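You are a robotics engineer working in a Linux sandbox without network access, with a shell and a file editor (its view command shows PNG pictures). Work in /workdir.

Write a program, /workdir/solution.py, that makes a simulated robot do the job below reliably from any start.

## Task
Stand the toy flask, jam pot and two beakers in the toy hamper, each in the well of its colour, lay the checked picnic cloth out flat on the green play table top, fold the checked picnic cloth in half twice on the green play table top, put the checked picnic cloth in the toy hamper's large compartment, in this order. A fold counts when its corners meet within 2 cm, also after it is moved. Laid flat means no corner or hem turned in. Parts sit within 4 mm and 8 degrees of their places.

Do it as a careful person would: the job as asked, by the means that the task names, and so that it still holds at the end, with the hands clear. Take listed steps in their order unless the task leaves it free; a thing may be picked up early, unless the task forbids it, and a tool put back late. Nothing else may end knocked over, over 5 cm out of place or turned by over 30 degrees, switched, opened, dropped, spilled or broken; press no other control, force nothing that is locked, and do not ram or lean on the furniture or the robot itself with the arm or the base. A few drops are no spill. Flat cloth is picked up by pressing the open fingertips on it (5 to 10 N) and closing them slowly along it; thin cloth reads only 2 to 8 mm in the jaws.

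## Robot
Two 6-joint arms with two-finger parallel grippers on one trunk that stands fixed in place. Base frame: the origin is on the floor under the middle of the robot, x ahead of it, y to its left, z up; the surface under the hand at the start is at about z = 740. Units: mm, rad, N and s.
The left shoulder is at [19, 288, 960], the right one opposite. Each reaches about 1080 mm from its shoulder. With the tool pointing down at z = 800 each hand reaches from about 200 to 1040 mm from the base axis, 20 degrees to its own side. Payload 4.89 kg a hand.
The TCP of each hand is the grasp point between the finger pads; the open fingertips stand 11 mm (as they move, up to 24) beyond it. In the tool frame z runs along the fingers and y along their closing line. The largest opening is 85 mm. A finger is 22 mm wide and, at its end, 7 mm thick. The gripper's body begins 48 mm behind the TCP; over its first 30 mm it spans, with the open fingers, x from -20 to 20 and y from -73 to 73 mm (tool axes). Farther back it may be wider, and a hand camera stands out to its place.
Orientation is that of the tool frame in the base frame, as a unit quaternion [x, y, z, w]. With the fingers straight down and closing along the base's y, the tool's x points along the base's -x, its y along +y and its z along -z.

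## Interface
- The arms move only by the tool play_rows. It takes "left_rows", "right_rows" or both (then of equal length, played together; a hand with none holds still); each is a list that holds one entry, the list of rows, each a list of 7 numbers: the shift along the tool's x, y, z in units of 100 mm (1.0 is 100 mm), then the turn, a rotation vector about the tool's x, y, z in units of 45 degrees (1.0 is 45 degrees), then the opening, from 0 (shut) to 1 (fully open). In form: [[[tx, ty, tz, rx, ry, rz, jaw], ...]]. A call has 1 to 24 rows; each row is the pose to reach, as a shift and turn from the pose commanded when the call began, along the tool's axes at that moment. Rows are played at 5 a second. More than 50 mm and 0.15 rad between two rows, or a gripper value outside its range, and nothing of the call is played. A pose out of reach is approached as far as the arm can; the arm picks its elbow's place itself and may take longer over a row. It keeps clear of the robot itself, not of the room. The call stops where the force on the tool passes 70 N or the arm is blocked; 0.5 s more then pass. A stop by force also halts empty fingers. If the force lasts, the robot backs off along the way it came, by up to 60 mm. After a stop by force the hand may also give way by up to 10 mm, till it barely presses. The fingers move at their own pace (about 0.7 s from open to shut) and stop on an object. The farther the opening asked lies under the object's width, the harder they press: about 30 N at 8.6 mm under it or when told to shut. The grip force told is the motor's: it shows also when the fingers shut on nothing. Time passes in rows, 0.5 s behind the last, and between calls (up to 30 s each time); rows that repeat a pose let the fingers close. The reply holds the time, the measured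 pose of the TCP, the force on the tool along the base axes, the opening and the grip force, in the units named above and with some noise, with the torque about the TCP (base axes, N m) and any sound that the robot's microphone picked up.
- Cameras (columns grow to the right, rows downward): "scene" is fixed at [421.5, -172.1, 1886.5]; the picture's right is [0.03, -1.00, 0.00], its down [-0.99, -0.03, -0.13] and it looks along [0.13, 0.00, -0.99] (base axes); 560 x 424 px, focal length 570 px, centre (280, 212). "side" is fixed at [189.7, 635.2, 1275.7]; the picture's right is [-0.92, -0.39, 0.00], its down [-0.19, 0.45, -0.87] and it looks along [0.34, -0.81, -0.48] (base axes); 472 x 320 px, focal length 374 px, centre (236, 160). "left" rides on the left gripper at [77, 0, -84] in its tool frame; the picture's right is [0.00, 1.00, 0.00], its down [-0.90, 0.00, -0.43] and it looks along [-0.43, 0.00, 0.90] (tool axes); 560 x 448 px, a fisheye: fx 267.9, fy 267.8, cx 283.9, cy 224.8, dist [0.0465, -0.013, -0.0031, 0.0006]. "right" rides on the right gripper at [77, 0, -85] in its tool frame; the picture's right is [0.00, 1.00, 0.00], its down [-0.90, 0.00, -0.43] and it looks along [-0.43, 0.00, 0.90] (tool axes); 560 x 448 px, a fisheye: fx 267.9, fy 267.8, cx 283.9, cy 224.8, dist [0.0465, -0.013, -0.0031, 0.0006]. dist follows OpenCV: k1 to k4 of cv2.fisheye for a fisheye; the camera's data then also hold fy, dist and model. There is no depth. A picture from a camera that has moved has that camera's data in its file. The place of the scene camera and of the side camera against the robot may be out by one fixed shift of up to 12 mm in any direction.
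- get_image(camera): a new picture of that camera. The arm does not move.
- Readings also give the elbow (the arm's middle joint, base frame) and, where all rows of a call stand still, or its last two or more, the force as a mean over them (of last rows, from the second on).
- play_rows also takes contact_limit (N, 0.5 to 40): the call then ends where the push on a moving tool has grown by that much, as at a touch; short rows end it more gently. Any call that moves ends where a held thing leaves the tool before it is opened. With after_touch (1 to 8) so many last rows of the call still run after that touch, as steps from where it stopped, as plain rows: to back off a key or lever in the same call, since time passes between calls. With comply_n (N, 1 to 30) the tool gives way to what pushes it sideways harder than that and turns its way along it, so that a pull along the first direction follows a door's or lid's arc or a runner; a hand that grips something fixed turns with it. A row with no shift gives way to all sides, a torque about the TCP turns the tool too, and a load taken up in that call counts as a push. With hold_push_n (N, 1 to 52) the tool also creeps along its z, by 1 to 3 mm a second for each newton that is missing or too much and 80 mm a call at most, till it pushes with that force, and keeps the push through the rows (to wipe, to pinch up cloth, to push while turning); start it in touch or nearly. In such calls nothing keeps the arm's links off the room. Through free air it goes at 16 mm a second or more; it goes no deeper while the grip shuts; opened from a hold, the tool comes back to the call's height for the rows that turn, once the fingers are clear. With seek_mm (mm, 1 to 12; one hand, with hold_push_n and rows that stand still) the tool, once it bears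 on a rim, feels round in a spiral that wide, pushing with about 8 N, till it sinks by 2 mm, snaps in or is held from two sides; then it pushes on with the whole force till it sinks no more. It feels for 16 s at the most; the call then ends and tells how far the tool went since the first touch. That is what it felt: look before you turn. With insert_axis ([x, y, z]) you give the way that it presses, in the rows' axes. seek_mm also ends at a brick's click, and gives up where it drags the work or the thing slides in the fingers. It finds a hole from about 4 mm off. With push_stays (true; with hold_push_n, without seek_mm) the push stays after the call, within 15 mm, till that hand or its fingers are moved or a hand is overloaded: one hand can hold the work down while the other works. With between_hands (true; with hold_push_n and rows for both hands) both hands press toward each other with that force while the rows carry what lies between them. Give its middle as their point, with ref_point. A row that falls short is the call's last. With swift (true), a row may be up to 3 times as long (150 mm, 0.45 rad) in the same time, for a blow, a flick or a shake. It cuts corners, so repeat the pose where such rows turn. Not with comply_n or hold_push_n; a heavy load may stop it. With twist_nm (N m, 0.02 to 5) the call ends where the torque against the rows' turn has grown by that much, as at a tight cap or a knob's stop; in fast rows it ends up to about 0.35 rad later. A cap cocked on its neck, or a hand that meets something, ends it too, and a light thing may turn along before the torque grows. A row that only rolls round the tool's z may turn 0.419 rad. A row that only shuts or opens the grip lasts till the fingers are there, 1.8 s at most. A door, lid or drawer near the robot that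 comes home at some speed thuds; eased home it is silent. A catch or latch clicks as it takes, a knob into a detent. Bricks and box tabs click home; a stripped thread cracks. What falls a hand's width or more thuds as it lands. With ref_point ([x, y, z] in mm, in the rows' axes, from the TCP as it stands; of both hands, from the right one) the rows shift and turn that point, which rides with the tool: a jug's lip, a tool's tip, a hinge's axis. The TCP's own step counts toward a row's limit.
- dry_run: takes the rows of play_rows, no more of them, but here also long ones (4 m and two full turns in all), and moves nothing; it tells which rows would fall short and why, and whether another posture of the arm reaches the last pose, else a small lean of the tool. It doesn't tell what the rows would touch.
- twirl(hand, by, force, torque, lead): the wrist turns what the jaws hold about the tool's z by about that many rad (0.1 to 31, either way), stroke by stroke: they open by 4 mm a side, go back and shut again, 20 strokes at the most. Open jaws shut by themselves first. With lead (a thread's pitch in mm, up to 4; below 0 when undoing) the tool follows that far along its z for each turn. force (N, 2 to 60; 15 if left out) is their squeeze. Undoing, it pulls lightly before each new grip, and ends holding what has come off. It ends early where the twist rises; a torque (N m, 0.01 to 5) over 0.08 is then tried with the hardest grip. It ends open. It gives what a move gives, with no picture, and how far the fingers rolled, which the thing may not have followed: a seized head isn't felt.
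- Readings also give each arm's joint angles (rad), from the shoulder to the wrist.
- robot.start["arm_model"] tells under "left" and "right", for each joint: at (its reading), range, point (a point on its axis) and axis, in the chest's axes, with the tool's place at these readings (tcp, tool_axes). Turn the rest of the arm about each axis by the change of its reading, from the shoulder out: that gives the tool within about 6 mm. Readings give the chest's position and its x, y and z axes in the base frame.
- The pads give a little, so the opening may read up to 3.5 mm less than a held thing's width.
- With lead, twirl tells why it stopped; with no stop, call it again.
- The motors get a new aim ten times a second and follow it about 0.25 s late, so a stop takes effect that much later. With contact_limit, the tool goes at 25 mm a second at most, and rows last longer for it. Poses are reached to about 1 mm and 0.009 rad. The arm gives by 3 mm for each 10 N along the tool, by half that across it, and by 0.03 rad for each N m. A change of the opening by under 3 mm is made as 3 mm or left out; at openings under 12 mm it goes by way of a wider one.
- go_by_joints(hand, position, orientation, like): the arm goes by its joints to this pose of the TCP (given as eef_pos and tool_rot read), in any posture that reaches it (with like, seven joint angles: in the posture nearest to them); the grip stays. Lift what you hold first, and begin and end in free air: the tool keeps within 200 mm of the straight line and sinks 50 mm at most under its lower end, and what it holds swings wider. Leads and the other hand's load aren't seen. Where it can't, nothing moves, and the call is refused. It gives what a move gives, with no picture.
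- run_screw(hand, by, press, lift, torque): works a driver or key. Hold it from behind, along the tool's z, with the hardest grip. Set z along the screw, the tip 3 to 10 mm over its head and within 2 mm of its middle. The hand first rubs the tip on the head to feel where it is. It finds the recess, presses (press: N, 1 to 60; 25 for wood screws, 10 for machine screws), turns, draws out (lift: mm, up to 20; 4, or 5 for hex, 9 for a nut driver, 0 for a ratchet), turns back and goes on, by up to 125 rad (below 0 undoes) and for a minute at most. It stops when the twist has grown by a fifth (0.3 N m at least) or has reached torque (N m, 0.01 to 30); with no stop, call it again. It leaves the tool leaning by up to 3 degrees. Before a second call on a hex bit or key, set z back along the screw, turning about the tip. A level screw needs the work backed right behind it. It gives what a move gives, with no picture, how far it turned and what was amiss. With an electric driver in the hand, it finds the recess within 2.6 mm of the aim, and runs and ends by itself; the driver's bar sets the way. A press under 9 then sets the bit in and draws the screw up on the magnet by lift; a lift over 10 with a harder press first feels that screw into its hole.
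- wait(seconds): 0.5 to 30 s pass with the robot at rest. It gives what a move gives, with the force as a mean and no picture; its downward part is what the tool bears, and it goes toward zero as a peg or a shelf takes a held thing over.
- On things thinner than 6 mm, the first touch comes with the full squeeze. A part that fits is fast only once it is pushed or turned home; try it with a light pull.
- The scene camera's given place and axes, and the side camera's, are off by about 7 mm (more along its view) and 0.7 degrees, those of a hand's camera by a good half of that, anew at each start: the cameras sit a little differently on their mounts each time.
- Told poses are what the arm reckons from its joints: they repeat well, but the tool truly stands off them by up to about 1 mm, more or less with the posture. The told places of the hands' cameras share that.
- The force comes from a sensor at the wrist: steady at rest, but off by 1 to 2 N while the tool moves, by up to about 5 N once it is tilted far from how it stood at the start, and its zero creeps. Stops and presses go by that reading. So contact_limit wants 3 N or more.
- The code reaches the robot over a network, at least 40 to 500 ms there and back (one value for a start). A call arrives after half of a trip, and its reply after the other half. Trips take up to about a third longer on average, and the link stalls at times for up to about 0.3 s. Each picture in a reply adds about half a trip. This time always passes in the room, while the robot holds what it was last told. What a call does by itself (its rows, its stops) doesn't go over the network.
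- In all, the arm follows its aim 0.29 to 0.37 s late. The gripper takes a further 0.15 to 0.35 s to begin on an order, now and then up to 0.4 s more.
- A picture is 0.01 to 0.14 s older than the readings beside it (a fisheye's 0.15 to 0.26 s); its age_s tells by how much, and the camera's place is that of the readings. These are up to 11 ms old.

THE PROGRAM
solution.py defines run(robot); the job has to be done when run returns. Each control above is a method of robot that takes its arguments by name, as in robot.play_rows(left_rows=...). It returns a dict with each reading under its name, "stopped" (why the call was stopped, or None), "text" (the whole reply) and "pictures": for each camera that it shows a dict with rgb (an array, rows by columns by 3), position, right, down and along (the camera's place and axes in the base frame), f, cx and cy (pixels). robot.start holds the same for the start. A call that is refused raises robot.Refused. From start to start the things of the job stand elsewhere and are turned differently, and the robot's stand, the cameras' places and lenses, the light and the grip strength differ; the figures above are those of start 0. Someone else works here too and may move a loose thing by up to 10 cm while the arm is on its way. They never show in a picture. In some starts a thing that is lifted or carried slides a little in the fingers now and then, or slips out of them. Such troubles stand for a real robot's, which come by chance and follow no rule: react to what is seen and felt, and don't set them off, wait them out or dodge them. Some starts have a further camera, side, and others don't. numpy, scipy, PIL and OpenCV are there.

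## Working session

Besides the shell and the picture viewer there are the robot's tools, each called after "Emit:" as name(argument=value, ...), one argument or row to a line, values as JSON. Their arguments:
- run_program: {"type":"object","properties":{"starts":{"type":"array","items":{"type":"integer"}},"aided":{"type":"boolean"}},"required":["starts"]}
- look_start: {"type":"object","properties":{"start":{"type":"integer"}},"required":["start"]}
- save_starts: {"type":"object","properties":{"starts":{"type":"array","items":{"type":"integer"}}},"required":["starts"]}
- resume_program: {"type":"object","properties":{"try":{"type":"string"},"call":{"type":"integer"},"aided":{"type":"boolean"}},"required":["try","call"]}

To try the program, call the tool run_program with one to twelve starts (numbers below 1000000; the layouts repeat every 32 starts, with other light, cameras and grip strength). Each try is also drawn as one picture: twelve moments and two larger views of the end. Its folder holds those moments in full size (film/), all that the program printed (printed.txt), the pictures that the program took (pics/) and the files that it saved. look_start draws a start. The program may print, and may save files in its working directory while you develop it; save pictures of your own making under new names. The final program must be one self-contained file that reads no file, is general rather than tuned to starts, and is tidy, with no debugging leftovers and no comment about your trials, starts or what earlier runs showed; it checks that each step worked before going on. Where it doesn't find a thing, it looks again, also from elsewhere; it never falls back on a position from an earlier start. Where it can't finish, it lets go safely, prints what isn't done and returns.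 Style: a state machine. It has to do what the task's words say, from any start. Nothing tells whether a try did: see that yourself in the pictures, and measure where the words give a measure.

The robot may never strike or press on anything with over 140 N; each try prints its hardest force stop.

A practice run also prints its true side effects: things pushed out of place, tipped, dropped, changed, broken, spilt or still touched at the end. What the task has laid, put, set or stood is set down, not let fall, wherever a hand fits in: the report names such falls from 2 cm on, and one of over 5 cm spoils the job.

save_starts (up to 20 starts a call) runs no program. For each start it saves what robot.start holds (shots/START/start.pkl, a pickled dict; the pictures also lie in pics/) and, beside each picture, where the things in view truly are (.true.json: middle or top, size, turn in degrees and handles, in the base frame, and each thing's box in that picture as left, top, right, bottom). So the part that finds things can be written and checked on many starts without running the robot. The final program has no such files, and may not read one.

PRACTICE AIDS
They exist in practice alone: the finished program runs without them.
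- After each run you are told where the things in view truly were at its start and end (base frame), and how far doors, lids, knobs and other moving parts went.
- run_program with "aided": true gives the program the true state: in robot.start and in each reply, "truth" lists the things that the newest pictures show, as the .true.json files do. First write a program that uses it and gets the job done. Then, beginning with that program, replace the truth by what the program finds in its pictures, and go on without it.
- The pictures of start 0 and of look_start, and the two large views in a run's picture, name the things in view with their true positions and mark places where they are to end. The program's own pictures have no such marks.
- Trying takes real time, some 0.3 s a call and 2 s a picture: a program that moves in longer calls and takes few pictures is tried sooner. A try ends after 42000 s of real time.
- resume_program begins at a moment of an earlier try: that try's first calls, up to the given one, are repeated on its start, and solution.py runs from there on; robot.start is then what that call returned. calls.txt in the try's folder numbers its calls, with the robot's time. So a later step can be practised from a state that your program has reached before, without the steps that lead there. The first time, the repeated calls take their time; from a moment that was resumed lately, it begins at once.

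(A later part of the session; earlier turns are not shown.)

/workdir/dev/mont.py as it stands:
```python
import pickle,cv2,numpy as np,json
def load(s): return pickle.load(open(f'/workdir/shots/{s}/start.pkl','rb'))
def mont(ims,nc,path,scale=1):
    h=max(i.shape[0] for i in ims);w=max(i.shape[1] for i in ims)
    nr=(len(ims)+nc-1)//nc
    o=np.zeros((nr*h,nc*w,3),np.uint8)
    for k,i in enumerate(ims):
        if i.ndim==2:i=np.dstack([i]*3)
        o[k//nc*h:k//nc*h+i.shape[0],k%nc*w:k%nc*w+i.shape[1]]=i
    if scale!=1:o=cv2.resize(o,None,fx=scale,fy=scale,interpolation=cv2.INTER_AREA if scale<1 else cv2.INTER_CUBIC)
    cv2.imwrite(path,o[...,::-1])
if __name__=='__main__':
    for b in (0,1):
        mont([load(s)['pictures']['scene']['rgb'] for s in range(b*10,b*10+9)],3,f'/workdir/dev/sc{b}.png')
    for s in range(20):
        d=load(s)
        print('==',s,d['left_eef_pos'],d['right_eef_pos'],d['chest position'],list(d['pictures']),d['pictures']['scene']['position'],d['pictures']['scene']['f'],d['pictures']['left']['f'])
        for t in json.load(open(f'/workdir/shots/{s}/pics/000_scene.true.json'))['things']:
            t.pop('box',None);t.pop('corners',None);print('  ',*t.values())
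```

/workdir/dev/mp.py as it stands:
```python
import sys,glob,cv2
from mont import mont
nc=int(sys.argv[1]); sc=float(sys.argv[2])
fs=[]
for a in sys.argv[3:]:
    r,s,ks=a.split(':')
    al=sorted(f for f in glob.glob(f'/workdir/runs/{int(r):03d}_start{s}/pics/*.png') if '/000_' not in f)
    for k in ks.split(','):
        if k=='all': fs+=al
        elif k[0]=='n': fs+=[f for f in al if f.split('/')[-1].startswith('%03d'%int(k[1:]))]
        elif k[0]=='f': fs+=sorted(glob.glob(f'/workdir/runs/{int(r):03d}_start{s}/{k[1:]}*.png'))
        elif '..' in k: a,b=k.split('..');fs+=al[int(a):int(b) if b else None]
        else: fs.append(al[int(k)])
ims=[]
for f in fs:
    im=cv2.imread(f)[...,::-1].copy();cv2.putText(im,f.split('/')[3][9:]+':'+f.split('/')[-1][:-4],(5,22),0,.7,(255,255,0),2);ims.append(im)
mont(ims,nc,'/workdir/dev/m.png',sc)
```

```bash
cd /workdir/dev
python3 mp.py 4 .75 6:0:2..8 6:6:2 6:15:2
```

```text
(no output)
```

View /workdir/dev/m.png

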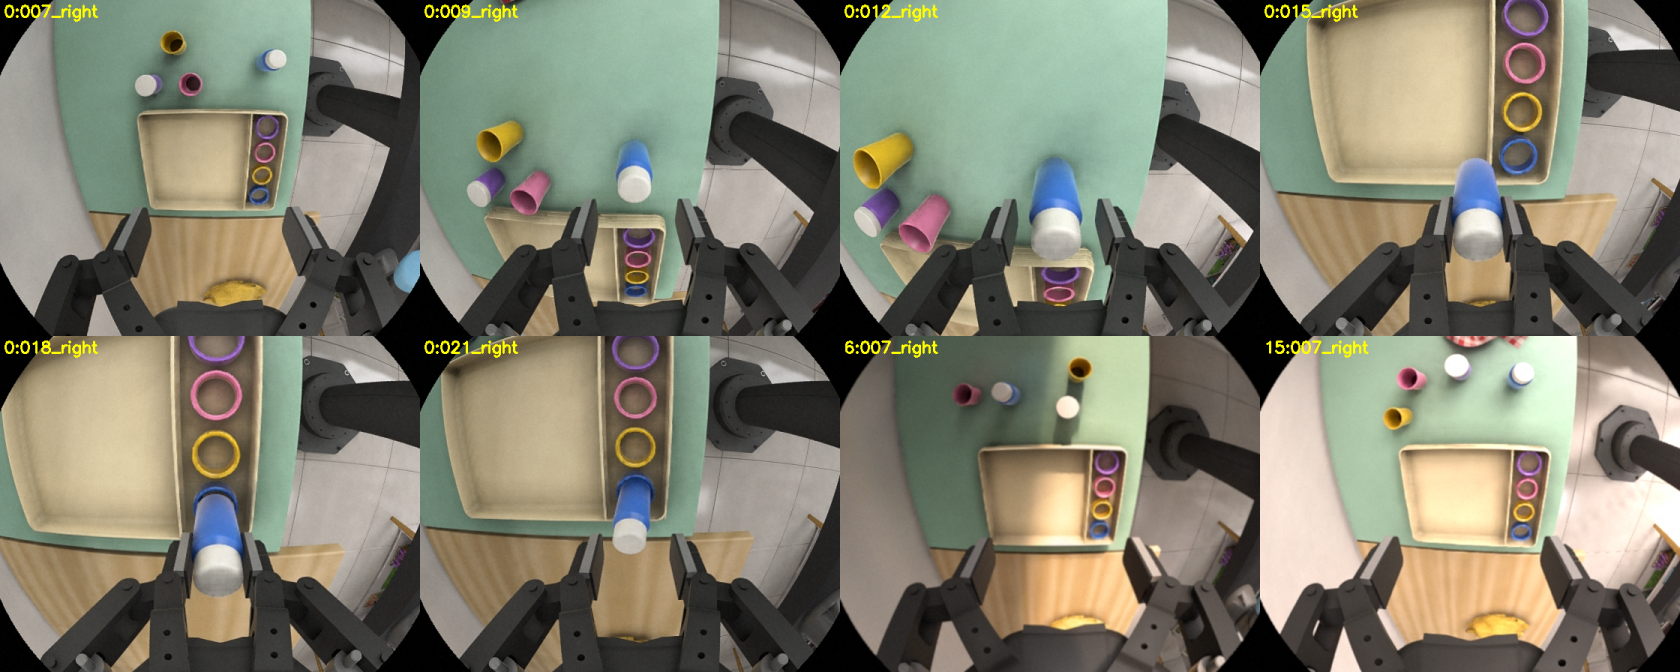

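```bash
cd /workdir; ls; ls dev; wc -l dev/*.py
```

```text
dev
pics
runs
shots
solution.py
start0
cl.png
col.py
e1.py
e2.py
e3.py
e4.py
fit1.py
fit2.py
geo.py
hook.py
lib0.py
lib1.py
m.png
m2.png
mont.py
mp.py
p1_base.py
p2_vision.py
p3_toys.py
sc0.png
sc1.png
t1.py
   20 dev/col.py
   22 dev/e1.py
   24 dev/e2.py
   56 dev/e3.py
   52 dev/e4.py
   17 dev/fit1.py
   19 dev/fit2.py
   33 dev/geo.py
   37 dev/hook.py
   48 dev/lib0.py
   75 dev/lib1.py
   19 dev/mont.py
   17 dev/mp.py
  250 dev/p1_base.py
  154 dev/p2_vision.py
  132 dev/p3_toys.py
   18 dev/t1.py
  993 total
```

```bash
cd /workdir/dev; cat p1_base.py p2_vision.py
```

```text
"""Packs the toy hamper: four toys into their wells, then the picnic cloth, laid flat and folded twice.

Lengths are in mm and angles in rad. Hands are aimed by their tip, the point between the ends of the
shut fingers.
"""
from collections import namedtuple
from itertools import combinations, permutations

import cv2
import numpy as np
from scipy.optimize import least_squares, minimize
from scipy.spatial.transform import Rotation

LEFT, RIGHT = HANDS = ("left", "right")
UP = np.array([0.0, 0.0, 1.0])

# The robot
TIP = 24.0
FULL_OPENING = 85.0
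FINGER_HALF_WIDTH = 11.0
ARM_BASE = {LEFT: np.array([60.0, 420.0, 960.0]), RIGHT: np.array([60.0, -420.0, 960.0])}
UPPER_ARM, FOREARM, WRIST_LINK, WRIST_OFFSET, WRIST_TO_TIP = 425.0, 392.0, 100.0, 134.0, 266.0
LONGEST_STRETCH = 806.0
WIDEST_ROLL = 2.7
CAMERA_MOUNT = np.array([77.0, 0.0, -84.0 - TIP])

# The table, which stands in a corner of the room
TABLE_Z = 740.0
TABLE_HALF = np.array([245.0, 405.0])
GAP_TO_BACK_WALL, GAP_TO_SIDE_WALL, SILL_Z = 20.0, 45.0, 850.0


class Trouble(Exception):
    """A step did not go as planned; the state machine looks again and goes on from what it sees."""


class Slipped(Trouble):
    """What a hand held has left it."""


# ---------------------------------------------------------------------------------------- geometry

def norm(v):
    return np.linalg.norm(v, axis=-1)


def unit(v):
    v = np.asarray(v, float)
    return v / np.maximum(norm(v), 1e-9)[..., None]


def at(point, z):
    """The point, or the points, put at height z."""
    point = np.asarray(point, float)
    return np.concatenate([point[..., :2], np.full(point.shape[:-1] + (1,), float(z))], axis=-1)


def heading(angle):
    return np.stack([np.cos(angle), np.sin(angle)], axis=-1)


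def bearing(v):
    return np.arctan2(v[..., 1], v[..., 0])


def left_of(v):
    return np.stack([-v[..., 1], v[..., 0]], axis=-1)


def wrap(angle):
    return (angle + np.pi) % (2 * np.pi) - np.pi


def turn(vector):
    return cv2.Rodrigues(np.asarray(vector, float))[0]


def turn_between(a, b):
    """The rotation vector, in the axes of a, that takes orientation a to b."""
    return Rotation.from_matrix(a.T @ b).as_rotvec()


def pointing_down(yaw, lean=0.0):
    """Fingers down and closing across the heading yaw; lean swings them forward along that heading."""
    c, s, cl, sl = np.cos(yaw), np.sin(yaw), np.cos(lean), np.sin(lean)
    return np.array([[-c * cl, -s, c * sl], [-s * cl, c, s * sl], [-sl, 0.0, -cl]])


def leaned(rot, towards, angle):
    """The orientation with its fingers swung by the angle towards a level direction."""
    return turn(at(-left_of(unit(towards[:2])) * angle, 0)) @ rot


class Frame(namedtuple("Frame", "origin yaw")):
    """Level axes: x away from the robot, y to the left."""

    def world(self, local):
        local = np.asarray(local, float)
        ahead = heading(self.yaw)
        return self.origin + local[..., :1] * ahead + local[..., 1:2] * left_of(ahead)

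    def local(self, world):
        offset = np.asarray(world, float)[..., :2] - self.origin
        ahead = heading(self.yaw)
        return np.stack([offset @ ahead, offset @ left_of(ahead)], axis=-1)


Pose = namedtuple("Pose", "tip rot opening", defaults=(None, None, None))


# ---------------------------------------------------------------------------------------- the arms

class Posture:
    """Where an arm's links are when its hand has a given pose, as a chain of balls."""

    RADII = np.array([14, 24, 40, 44, 48, 52, 50, 50, 50, 50, 46, 46, 50, 62, 24], float)

    def __init__(self, hand, tip, rot):
        base, side = ARM_BASE[hand], 1.0 if hand == LEFT else -1.0
        along = rot[:, 2]
        centre = tip - WRIST_TO_TIP * along
        distance = max(np.hypot(*(centre - base)[:2]), WRIST_OFFSET + 1)
        angle = bearing(centre - base) + side * np.arcsin(WRIST_OFFSET / distance)
        out = np.array([np.cos(angle), np.sin(angle), 0.0])
        inward = side * np.array([out[1], -out[0], 0.0])
        link = unit(UP * (along @ out) - out * along[2])
        second = centre - WRIST_LINK * link
        first = second - WRIST_OFFSET * inward
        self.stretch = float(norm(first - base))
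        self.roll = abs(np.arctan2(link @ rot[:, 1], -link @ rot[:, 0]))
        line = (first - base) / self.stretch
        reach = min((UPPER_ARM ** 2 - FOREARM ** 2 + self.stretch ** 2) / (2 * self.stretch), UPPER_ARM)
        rise = np.sqrt(UPPER_ARM ** 2 - reach ** 2)
        elbow = base + reach * line + rise * (UP * (line @ out) - out * line[2])
        self.balls = np.array([*(tip - back * along for back in (20, 55, 110, 160, 210)), centre,
                               (centre + second) / 2, second, (first + second) / 2, first,
                               *(first + (elbow - first) * part for part in (0.25, 0.5, 0.75, 1.0)),
                               tip + rot @ CAMERA_MOUNT])

    @property
    def in_reach(self):
        return 200 < self.stretch <= LONGEST_STRETCH and self.roll <= WIDEST_ROLL

    def room_clearance(self, table):
        x, y = table.local(self.balls).T
        side_gap = np.where(self.balls[:, 2] - self.RADII > SILL_Z, GAP_TO_SIDE_WALL, 0.0)
        gaps = np.minimum(TABLE_HALF[0] + GAP_TO_BACK_WALL - x, y + TABLE_HALF[1] + side_gap)
        return float(np.min(gaps - self.RADII))

    def clearance_to(self, other):
        gaps = norm(self.balls[:, None] - other.balls) - self.RADII[:, None] - self.RADII
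        return float(gaps.min())


def can_reach(hand, tip, rot, table):
    posture = Posture(hand, tip, rot)
    return posture.in_reach and posture.room_clearance(table) > 8


def reaching(hand, tip, rot, table, most=1.0):
    """The orientation leaned no more than it takes to reach the tip and clear the walls, or None."""
    for angle in np.arange(0.0, most + 0.01, 0.1):
        for towards in (tip - ARM_BASE[hand], -left_of(heading(table.yaw))):
            candidate = leaned(rot, towards, angle)
            if can_reach(hand, tip, candidate, table):
                return candidate
    return None


class Arms:
    """The robot's controls in terms of poses in the base frame."""

    ROWS_IN_A_CALL = 24

    def __init__(self, robot):
        self.robot = robot
        self.readings = dict(robot.start)
        self.asked = {hand: min(self.width(hand), FULL_OPENING) for hand in HANDS}
        self.mount_error = {hand: np.zeros(6) for hand in HANDS}

    def rot(self, hand):
        return Rotation.from_quat(self.readings[hand + "_tool_rot"]).as_matrix()

    def tcp(self, hand):
        return np.array(self.readings[hand + "_eef_pos"], float)

    def tip(self, hand):
        return self.tcp(hand) + TIP * self.rot(hand)[:, 2]

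    def width(self, hand):
        return float(self.readings[hand + "_width"])

    def pose(self, hand):
        return Pose(self.tip(hand), self.rot(hand), self.asked[hand])

    def look(self, camera):
        reply = self.robot.get_image(camera=camera)
        self.readings.update(reply)
        return View(reply["pictures"][camera], self.mount_error.get(camera))

    def wait(self, seconds):
        self.readings.update(self.robot.wait(seconds=seconds))

    def move(self, *stations, step=42.0, hold=0, **options):
        """Goes straight from station to station, each a Pose by hand; tells whether a touch ended it."""
        now = {hand: self.pose(hand) for station in stations for hand in station}
        tracks = {hand: [] for hand in now}
        for station in stations:
            goals = {hand: Pose(*(old if new is None else new for old, new in zip(now[hand], station.get(hand, Pose()))))
                     for hand in now}
            turns = {hand: turn_between(now[hand].rot, goals[hand].rot) for hand in now}
            count = max(1, *(int(np.ceil(max(norm(goals[hand].tip - now[hand].tip) / step, norm(turns[hand]) / 0.125)))
                             for hand in now))
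            for hand, goal in goals.items():
                tip, rot, _ = now[hand]
                tracks[hand] += [Pose(tip + (goal.tip - tip) * part, rot @ turn(turns[hand] * part), goal.opening)
                                 for part in np.arange(1, count + 1) / count]
            now = goals
        return self.play({hand: track + track[-1:] * hold for hand, track in tracks.items()}, **options)

    def play(self, tracks, **options):
        length = len(next(iter(tracks.values())))
        for first in range(0, length, self.ROWS_IN_A_CALL):
            part = {hand: track[first:first + self.ROWS_IN_A_CALL] for hand, track in tracks.items()}
            rows = {hand + "_rows": [[self.row(hand, pose) for pose in track]] for hand, track in part.items()}
            try:
                reply = self.robot.play_rows(**rows, **options)
            except self.robot.Refused as refusal:
                raise Trouble(f"a move was refused: {refusal}") from refusal
            self.readings.update(reply)
            self.asked.update({hand: track[-1].opening for hand, track in part.items()})
            why = reply["stopped"]
            if why and "left the tool" in why:
                raise Slipped(why)
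            if why and "contact_limit" in options:
                return True
            if why:
                raise Trouble(why)
            for hand, track in part.items():
                off = norm(self.tip(hand) - track[-1].tip) + 200 * norm(turn_between(self.rot(hand), track[-1].rot))
                if off > 12 and "hold_push_n" not in options:
                    raise Trouble(f"the {hand} hand fell short of its pose")
        return False

    def row(self, hand, pose):
        rot = self.rot(hand)
        shift = rot.T @ (pose.tip - TIP * pose.rot[:, 2] - self.tcp(hand))
        values = (*shift / 100, *turn_between(rot, pose.rot) / (np.pi / 4), pose.opening / FULL_OPENING)
        return [round(float(value), 5) for value in values]


# ---------------------------------------------------------------------------------------- pictures

TABLE_CHROMA = np.array([-0.20, -0.14])
OWN_FINGERS = np.array([(0, 448), (70, 328), (125, 322), (165, 266), (206, 266), (206, 335), (188, 355), (215, 392),
                        (353, 392), (380, 355), (362, 335), (362, 266), (403, 266), (443, 322), (498, 328), (560, 440),
                        (560, 448)], np.int32)
CIRCLE = heading(np.linspace(0, 2 * np.pi, 28, endpoint=False))


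def ramp(value, low, high):
    return np.clip((value - low) / (high - low), 0.0, 1.0)


class View:
    """One picture with its camera. Colours are judged against the table's green, which shows the cast."""

    def __init__(self, picture, mount_error=None):
        self.picture = picture
        self.fisheye = picture.get("model") == "fisheye"
        self.focal = np.array([picture["f"], picture.get("fy", picture["f"])])
        self.middle = np.array([picture["cx"], picture["cy"]]) - 0.5
        self.remount(np.zeros(6) if mount_error is None else mount_error)
        self.rgb = np.asarray(picture["rgb"], np.float32)
        self.log = np.log(cv2.GaussianBlur(self.rgb, (0, 0), 0.7) + 4)
        red, blue = self.log[..., 0] - self.log[..., 1], self.log[..., 2] - self.log[..., 1]
        self.green = (red + blue < -0.17) & (red < -0.02) & (blue < -0.02)
        cast = [np.median(c[self.green]) for c in (red, blue)] - TABLE_CHROMA if self.green.sum() > 2000 else (0, 0)
        self.red, self.blue = red - np.float32(cast[0]), blue - np.float32(cast[1])
        self.clear = np.ones(red.shape, np.float32)
        if self.fisheye:
            self.clear = cv2.circle(0 * self.clear, tuple(int(c) for c in self.middle), 290, 1, -1)
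            cv2.fillPoly(self.clear, [OWN_FINGERS], 0)

    def remount(self, error):
        """Corrects the camera's told place by a shift and a turn in its own axes."""
        axes = np.column_stack([self.picture[name] for name in ("right", "down", "along")])
        self.position = np.asarray(self.picture["position"]) + axes @ error[:3]
        self.axes = axes @ turn(error[3:])

    def bend(self, angle):
        return np.polyval([*self.picture["dist"][::-1], 1.0], angle ** 2)

    def project(self, points):
        seen = (np.asarray(points, float) - self.position) @ self.axes
        if not self.fisheye:
            return self.middle + self.focal * seen[..., :2] / np.maximum(seen[..., 2:], 1.0)
        angle = np.arctan2(norm(seen[..., :2]), seen[..., 2])
        return self.middle + self.focal * unit(seen[..., :2]) * (angle * self.bend(np.minimum(angle, 1.4)))[..., None]

    def on_level(self, pixels, z):
        """The points at height z that the pixels show."""
        flat = (np.asarray(pixels, float) - self.middle) / self.focal
        if self.fisheye:
            angle = norm(flat)
            for _ in range(6):
                angle = norm(flat) / self.bend(angle)
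            flat = unit(flat) * np.tan(np.minimum(angle, 1.5))[..., None]
        rays = at(flat, 1.0) @ self.axes.T
        return self.position + rays * ((z - self.position[2]) / np.minimum(rays[..., 2:], -1e-3))

    def sample(self, layers, points):
        """The values of the picture's layers at a grid of points."""
        pixels = self.project(points).astype(np.float32)
        return [cv2.remap(np.asarray(layer, np.float32), pixels, None, cv2.INTER_LINEAR) for layer in layers]

    def colour(self, name):
        """How surely, from 0 to 1, each pixel has the named colour."""
        red, blue = self.red, self.blue
        if name == "blue":
            return ramp(blue - red, 0.25, 0.55) * ramp(-red, 0.05, 0.15) * ramp(blue, 0.0, 0.15)
        if name == "yellow":
            return ramp(-blue, 0.33, 0.55) * ramp(red, -0.08, 0.0)
        if name == "purple":
            return ramp(blue, 0.1, 0.3) * ramp(red, -0.02, 0.06) * ramp(blue - red, 0.0, 0.08)
        if name == "pink":
            return ramp(red, 0.05, 0.25) * ramp(blue - 0.22 * red, -0.02, 0.04) * ramp(red - blue, -0.04, 0.04)
        return ramp(red, 0.25, 0.45) * ramp(0.22 * red - np.abs(blue), -0.02, 0.04)


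class Map:
    """A grid of points on a level; rows run along the frame's x and columns along its y."""

    def __init__(self, frame, half, pitch, z=TABLE_Z):
        self.frame, self.half, self.pitch = frame, np.asarray(half, float), pitch
        x, y = (np.arange(-h, h + pitch / 2, pitch) for h in self.half)
        self.points = at(frame.world(np.stack(np.meshgrid(x, y, indexing="ij"), axis=-1)), z)

    def world(self, cells):
        return self.frame.world(np.asarray(cells, float) * self.pitch - self.half)

    def cells(self, points):
        return (self.frame.local(points) + self.half) / self.pitch


def find_table(views, guess=None):
    """The frame in the middle of the table top: the rectangle of its size that holds the most green."""
    if guess is None:
        grid = Map(Frame(np.array([750.0, 0.0]), 0.0), (750, 1100), 6.0)
    else:
        grid = Map(guess, TABLE_HALF + 80, 3.0)
    layers = np.array([view.sample([view.green * view.clear, view.clear], grid.points) for view in views]).max(axis=0)
    votes = 2 * layers[0] - layers[1]
    size = tuple(int(round(2 * half / grid.pitch)) | 1 for half in TABLE_HALF[::-1])
    middle = tuple((np.array(votes.shape[::-1]) - 1) / 2)
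    best = (0.2, None)
    for degrees in np.arange(-30, 31, 2.0) if guess is None else np.arange(-3, 3.1, 0.5):
        turned = cv2.warpAffine(votes, cv2.getRotationMatrix2D(middle, -degrees, 1), votes.shape[::-1])
        _, score, _, cell = cv2.minMaxLoc(cv2.blur(turned, size, borderType=cv2.BORDER_CONSTANT))
        if score > best[0]:
            frame = Frame(grid.frame.origin, grid.frame.yaw + np.radians(degrees))
            best = (score, Frame(frame.world(np.array(cell[::-1]) * grid.pitch - grid.half), frame.yaw))
    return best[1]


class Patch:
    """An enlarged part of a colour layer, against which drawn outlines of a body are scored."""

    ZOOM = 3

    def __init__(self, view, layer, around, radius):
        self.view = view
        ball = view.project(around + radius * np.vstack([view.axes.T, -view.axes.T]))
        self.corner = ball.min(axis=0)
        size = np.clip(np.ptp(ball, axis=0) * self.ZOOM, 8, 1200).astype(int)
        shift = np.column_stack([np.eye(2) / self.ZOOM, self.corner])
        self.votes = cv2.warpAffine(np.asarray(layer, np.float32), shift, tuple(size),
                                    flags=cv2.INTER_LINEAR | cv2.WARP_INVERSE_MAP)

    def cover(self, points):
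        """The pixels inside the outline of the points."""
        pixels = (self.view.project(points) - self.corner) * self.ZOOM
        hull = cv2.convexHull(np.round(pixels * 16).astype(np.int32))
        return cv2.fillConvexPoly(np.zeros(self.votes.shape, np.uint8), hull, 1, shift=4)

    def fit(self, draw, start, steps):
        """The numbers for which draw covers the colour best, and how much of that drawing is coloured."""
        def misfit(numbers):
            drawn = draw(numbers)
            return -cv2.mean(self.votes, drawn)[0] * cv2.countNonZero(drawn)

        start = np.asarray(start, float)
        for scale in (1.0, -0.3):
            simplex = np.vstack([0 * start, scale * np.eye(len(start))])
            found = minimize(lambda change: misfit(start + change * steps), 0 * start, method="Nelder-Mead",
                             options={"initial_simplex": simplex, "xatol": 0.03, "fatol": np.inf, "maxfev": 150})
            start = start + found.x * steps
        return start, (1 + cv2.mean(self.votes, draw(start))[0]) / 2, -found.fun


def disc(centre, axis, radius):
    across = unit(np.cross(axis, [0.6, 0.8, 0.0] if abs(axis[2]) > 0.5 else UP))
    return centre + radius * CIRCLE @ np.array([across, np.cross(axis, across)])
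```

```bash
cd /workdir/dev; cat p3_toys.py e4.py hook.py
```

```text
# ---------------------------------------------------------------------------------------- hamper and toys

HAMPER_HALF = np.array([130.0, 100.0])
HAMPER_FLOOR_Z, WELL_RIM_Z, HAMPER_RIM_Z = TABLE_Z + 4, TABLE_Z + 18, TABLE_Z + 30
WELL_ROW_X, WELL_RADIUS = -97.0, 18.5
COMPARTMENT, COMPARTMENT_HALF = np.array([31.0, 0.0]), np.array([94.0, 96.0])


class Toy(namedtuple("Toy", "name colour contrast well_y foot_radius top_radius body cap_radius height grip_at")):
    """A round toy: a coloured body, perhaps with a white cap on it."""

    @property
    def well(self):
        return np.array([WELL_ROW_X, self.well_y])

    def draw(self, patch, foot, axis):
        """The coloured part of the toy as the patch's camera would see it."""
        shoulder, top = foot + self.body * axis, foot + self.height * axis
        drawn = patch.cover(np.vstack([disc(foot, axis, self.foot_radius), disc(shoulder, axis, self.top_radius)]))
        if self.cap_radius and (patch.view.position - shoulder) @ axis > 0:
            drawn &= 1 - patch.cover(np.vstack([disc(end, axis, self.cap_radius) for end in (shoulder, top)]))
        return drawn


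TOYS = (Toy("flask", "blue", (-1.0, 0.0, 1.0), 72.0, 16.0, 16.0, 64.0, 14.5, 82.0, 44.0),
        Toy("jam pot", "purple", (0.2, -1.0, 0.8), -72.0, 16.5, 16.5, 40.0, 17.0, 48.0, 27.0),
        Toy("yellow beaker", "yellow", (0.5, 0.5, -1.0), 24.0, 13.5, 17.3, 50.0, 0.0, 50.0, 29.0),
        Toy("pink beaker", "pink", (0.7, -1.0, 0.3), -24.0, 13.5, 17.3, 50.0, 0.0, 50.0, 29.0))

Sighting = namedtuple("Sighting", "foot axis share score")


def rim_layer(view, toy):
    return view.rgb @ np.array(toy.contrast, np.float32)


def find_hamper(view, table, toys=TOYS):
    """The hamper's frame, from where the coloured rims of the given toys' wells line up; None if they don't."""
    grid = Map(table, TABLE_HALF + 30, 2.0, WELL_RIM_Z)
    radius = norm(np.moveaxis(np.mgrid[-13:14, -13:14], 0, -1)) * grid.pitch
    rim, around = np.abs(radius - WELL_RADIUS) < 3, (radius < 11) | (np.abs(radius - 25) < 1.5)
    kernel = (rim / rim.sum() - around / around.sum()).astype(np.float32)
    rims = [np.sqrt(np.maximum(cv2.filter2D(layer, -1, kernel), 0))
            for layer in view.sample([rim_layer(view, toy) for toy in toys], grid.points)]
    best = (3.0, None)
    for yaw in np.radians(np.arange(-40, 41, 2.0)):
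        score = 0
        for toy, layer in zip(toys, rims):
            row, column = Frame(np.zeros(2), yaw).world(toy.well) / grid.pitch
            score = score + cv2.warpAffine(layer, np.array([[1, 0, -column], [0, 1, -row]]), layer.shape[::-1])
        _, peak, _, cell = cv2.minMaxLoc(score / len(toys))
        if peak > best[0]:
            best = (peak, Frame(grid.world(cell[::-1]), table.yaw + yaw))
    return best[1]


def find_well(view, toy, hamper):
    """The middle of the well's rim, as exactly as the view shows it."""
    layer = cv2.GaussianBlur(rim_layer(view, toy) + 0.5 * view.rgb.mean(axis=-1), (0, 0), 0.8)
    spokes, radii = heading(np.linspace(0, 2 * np.pi, 48, endpoint=False)), np.arange(13.0, 24.1, 0.25)
    centre = hamper.world(toy.well)
    for _ in range(3):
        profiles, clear = view.sample([layer, view.clear], at(centre + radii[:, None, None] * spokes, WELL_RIM_Z))
        crest = radii[cv2.blur(profiles, (1, 9)).argmax(axis=0)]
        points = (centre + crest[:, None] * spokes)[clear.min(axis=0) > 0.5]
        if len(points) < 36:
            return None
        circle = least_squares(lambda c: norm(points - c[:2]) - c[2], [*centre, WELL_RADIUS], loss="cauchy", f_scale=0.6)
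        centre = circle.x[:2]
    return at(centre, WELL_RIM_Z) if np.median(np.abs(circle.fun)) < 0.8 else None


def calibrate(views, hamper):
    """The mounting error of a hand's camera and the hamper's frame that make all views of the wells agree."""
    sights = [(view, toy, find_well(view, toy, seen)) for view, seen in views for toy in TOYS]
    sights = [(view, toy, view.project(centre)) for view, toy, centre in sights if centre is not None]
    if len(sights) < 9:
        raise Trouble("the wells are not seen clearly")

    def misfit(numbers):
        frame = Frame(numbers[6:8], numbers[8])
        for view, _ in views:
            view.remount(numbers[:6])
        pixels = [view.project(at(frame.world(toy.well), WELL_RIM_Z)) - pixel for view, toy, pixel in sights]
        return np.concatenate([np.ravel(pixels) / 0.4, numbers[:3] / 5.0, numbers[3:6] / 0.008])

    found = least_squares(misfit, [*np.zeros(6), *hamper.origin, hamper.yaw], loss="soft_l1",
                          x_scale=[1, 1, 1, 0.003, 0.003, 0.003, 1, 1, 0.003])
    misfit(found.x)
    print("cal", len(sights), found.x[:3], np.degrees(found.x[3:6]), found.x[6:8], np.degrees(found.x[8]).round(2), "rms", (found.fun[:-6].std() * .4).round(2))  #DBG
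    return found.x[:6], Frame(found.x[6:8], found.x[8])


def floor_under(point, hamper):
    return HAMPER_FLOOR_Z if np.all(np.abs(hamper.local(point)) < HAMPER_HALF) else TABLE_Z


def toy_votes(view, toy, hamper):
    """Per pixel 1 for the toy's colour, -1 for any other, and 0 where its well or the dark could mislead."""
    votes = (2 * view.colour(toy.colour) - 1) * (view.log.max(axis=-1) > 3.0)
    well = [disc(at(hamper.world(toy.well), z), UP, WELL_RADIUS + 6) for z in (HAMPER_FLOOR_Z, WELL_RIM_Z)]
    return cv2.fillConvexPoly(votes.astype(np.float32), cv2.convexHull(view.project(np.vstack(well)).astype(np.int32)), 0)


def find_toy(view, toy, table, hamper):
    """Where the toy stands or lies outside its well, or None."""
    votes = toy_votes(view, toy, hamper)
    grid = Map(table, TABLE_HALF + 15, 2.0, TABLE_Z + toy.body / 2)
    coloured = cv2.blur(view.sample([np.maximum(votes, 0)], grid.points)[0], (15, 15))
    _, share, _, cell = cv2.minMaxLoc(coloured)
    if share < 0.2:
        return None
    middle = grid.world(cell[::-1])
    floor = floor_under(middle, hamper)
    patch = Patch(view, votes, at(middle, floor + toy.body / 2), toy.body * 0.6 + 22)
    place, *quality = patch.fit(lambda n: toy.draw(patch, at(n, floor), UP), middle, np.array([4.0, 4.0]))
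    return Sighting(at(place, floor), UP, *quality)


def find_held_toy(view, toy, hamper, foot, closing):
    """Where the held toy is: between the pads it can only slide and pivot about their closing line."""
    across = np.cross(closing, UP)
    patch = Patch(view, toy_votes(view, toy, hamper), foot + UP * toy.body / 2, toy.body * 0.6 + 30)

    def place(numbers):
        axis = turn(closing * numbers[2]) @ UP
        return foot + across * numbers[0] + UP * numbers[1] + (UP - axis) * toy.body / 2, axis

    numbers, *quality = patch.fit(lambda n: toy.draw(patch, *place(n)), np.zeros(3), np.array([3.0, 3.0, 0.1]))
    return Sighting(*place(numbers), *quality)

def viewpoint(hand, target, distance, yaw, table):
    for angle in np.arange(0, 0.95, 0.1):
        rot = leaned(pointing_down(yaw), target - ARM_BASE[hand], angle)
        tip = target - distance * rot @ unit([-0.1, 0, 1]) - rot @ CAMERA_MOUNT
        if can_reach(hand, tip, rot, table): return Pose(tip, rot, FULL_OPENING)
def run(robot):
    arms = Arms(robot)
    V = {c: View(p) for c, p in robot.start["pictures"].items() if c != "side"}
    table = find_table(V.values()); hamper = find_hamper(V["left"], table)
    print(table, hamper, Spy.truth["toy hamper"]["centre"])
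    views = []
    for k, (loc, dist, yaw) in enumerate((((WELL_ROW_X, 0), 215, -.4), ((WELL_ROW_X, 0), 215, 1.9), ((0, -120), 340, np.pi / 2))):
        st = {RIGHT: viewpoint(RIGHT, at(hamper.world(loc), WELL_RIM_Z), dist, yaw, table)}
        if k == 0: st[LEFT] = Pose(np.array([420, 420, 1020.]), pointing_down(0))
        arms.move(st); v = arms.look(RIGHT); h = find_hamper(v, table); views.append((v, h)); hamper = h
    arms.mount_error[RIGHT], hamper = calibrate(views, hamper); KEEP["cal"] = arms.mount_error[RIGHT]; KEEP["hamper"] = tuple(hamper)
    table = find_table([v for v, _ in views], table); print(table, Spy.truth["green play table top"]["top"])
    over = views[-1][0]
    T = [t for t in robot.start["truth"] if t["name"] in ("toy flask", "toy beaker", "toy jam pot")]
    for toy in TOYS:
      try:
        s = find_toy(over, toy, table, hamper)
        t = min(T, key=lambda t: norm(s.foot[:2] - t["centre"][:2])); T.remove(t); c = at(t["centre"], 740)
        best = None
        for yaw in np.arange(-1.2, 2.2, .2):
            for lean in np.arange(0, .8, .1):
                rot = pointing_down(yaw, lean)
                if can_reach(RIGHT, c + UP * 100, rot, table):
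                    cl = min([30] + [norm(c[:2] + sg * 36 * rot[:2, 1] - o["centre"][:2]) - 30 for sg in (1, -1) for o in T])
                    sc = cl - 40 * lean - 3 * abs(yaw - np.pi / 2)
                    if best is None or sc > best[0]: best = (sc, yaw, lean)
                    break
        _, yaw, lean = best; rot = pointing_down(yaw, lean)
        arms.move({RIGHT: Pose(at(c, 845), rot, 52)}); s2 = find_toy(arms.look(RIGHT), toy, table, hamper)
        print(toy.name, "lean %.1f" % lean, "far", s.foot[:2] - c[:2], round(s.share, 2), "near", s2.foot[:2] - c[:2], round(s2.share, 2))
        if norm(s2.foot - c) > 6:
            arms.move({RIGHT: Pose(at(s2.foot, 845))}); s2 = find_toy(arms.look(RIGHT), toy, table, hamper)
        c = s2.foot
        off = UP * (toy.grip_at + 10) + 10 * rot[:, 2]
        arms.move({RIGHT: Pose(c + off)}, step=25); arms.look(RIGHT)
        arms.move({RIGHT: Pose(opening=2 * toy.top_radius - 4)}, hold=1); print(" grip", arms.width(RIGHT), arms.readings["right_grasp_force"], arms.readings["right_contact_force"])
        rot2 = pointing_down(hamper.yaw + np.pi / 2, lean); off2 = rot2 @ rot.T @ off
        side = at(hamper.world(toy.well + [48, 0]), 800); well = at(hamper.world(toy.well), HAMPER_FLOOR_Z)
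        arms.move({RIGHT: Pose(at(c, 805) + off)}, {RIGHT: Pose(side + off2, rot2)})
        s = find_held_toy(arms.look(RIGHT), toy, hamper, arms.tip(RIGHT) - off2, rot2[:, 1]); print(" held", s.foot - arms.tip(RIGHT) + off2, np.degrees(s.axis[:2]), round(s.share, 2), arms.width(RIGHT))
        arms.move({RIGHT: Pose(at(well, 800) + off2)}, {RIGHT: Pose(at(well, 768) + off2)}, step=25); arms.look(RIGHT)
        touched = arms.move({RIGHT: Pose(well - 4 * UP + off2)}, step=5, contact_limit=4)
        print(" set", touched, arms.tip(RIGHT) - off2 - well, arms.readings["right_contact_force"])
        arms.move({RIGHT: Pose(opening=44)}, {RIGHT: Pose(at(arms.tip(RIGHT), 845))}, step=30); arms.look(RIGHT)
      except Trouble as e:
        print("TROUBLE", e); arms.move({RIGHT: Pose(at(arms.tip(RIGHT), 900), None, 85)}); arms.look(RIGHT)
    arms.move({RIGHT: viewpoint(RIGHT, at(hamper.world((WELL_ROW_X - 60, 0)), WELL_RIM_Z), 230, 0, table)}); arms.look(RIGHT)


import time, builtins, traceback, pickle
np.set_printoptions(precision=1, suppress=True, linewidth=250, legacy="1.25")
class Spy:
    n = 0; t = 0; truth = {}; t0 = time.time(); shots = []
    def __init__(s, robot):
        s.r = robot; s.start = robot.start; s.Refused = robot.Refused; s.see(robot.start)
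    def see(s, rep):
        Spy.t = rep.get("time_s", Spy.t)
        b = [t for t in rep.get("truth", []) if t["name"] == "toy beaker"]
        for t in rep.get("truth", []): Spy.truth[t["name"]] = t
        if b: Spy.truth["beakers"] = b
    def __getattr__(s, name):
        def call(**kw):
            rep = getattr(s.r, name)(**kw); Spy.n += 1; s.see(rep)
            extra = [l[:110] for l in rep["text"].split("\n") if not l.startswith(("left_", "right_", "time_s", "chest", "left joints", "right joints")) and "as was asked" not in l]
            if extra and name != "get_image": print("  !", extra)
            if name == "get_image":
                Spy.shots.append(dict(n=Spy.n, cam=kw["camera"], truth=rep.get("truth"), read={k: v for k, v in rep.items() if k.startswith(("left_", "right_"))}))
            return rep
        return call
def print(*a):
    with open("log.txt", "a") as f: builtins.print(f"[{Spy.n} p{len(Spy.shots)-1} {Spy.t:.0f}s]", *a, file=f)
def TC():
    t = Spy.truth.get("checked picnic cloth")
    return np.array(t["own_corners"]) if t else None
def TS():
    t = Spy.truth.get("checked picnic cloth")
    return " ".join("%d,%d,%d" % (c[0], c[1], c[2] - 740) for c in t["own_corners"]) + f" open {t['lies_open']} top {t['top_z']-740:.0f}" if t else ""
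run_plain = run
def run(robot):
    try: run_plain(Spy(robot))
    except Exception: print("CRASH", traceback.format_exc()[-700:]); builtins.print("CRASH")
    print("real", int(time.time() - Spy.t0))
    pickle.dump(dict(shots=Spy.shots, keep=KEEP), open("shots.pkl", "wb"))
KEEP = {}
```

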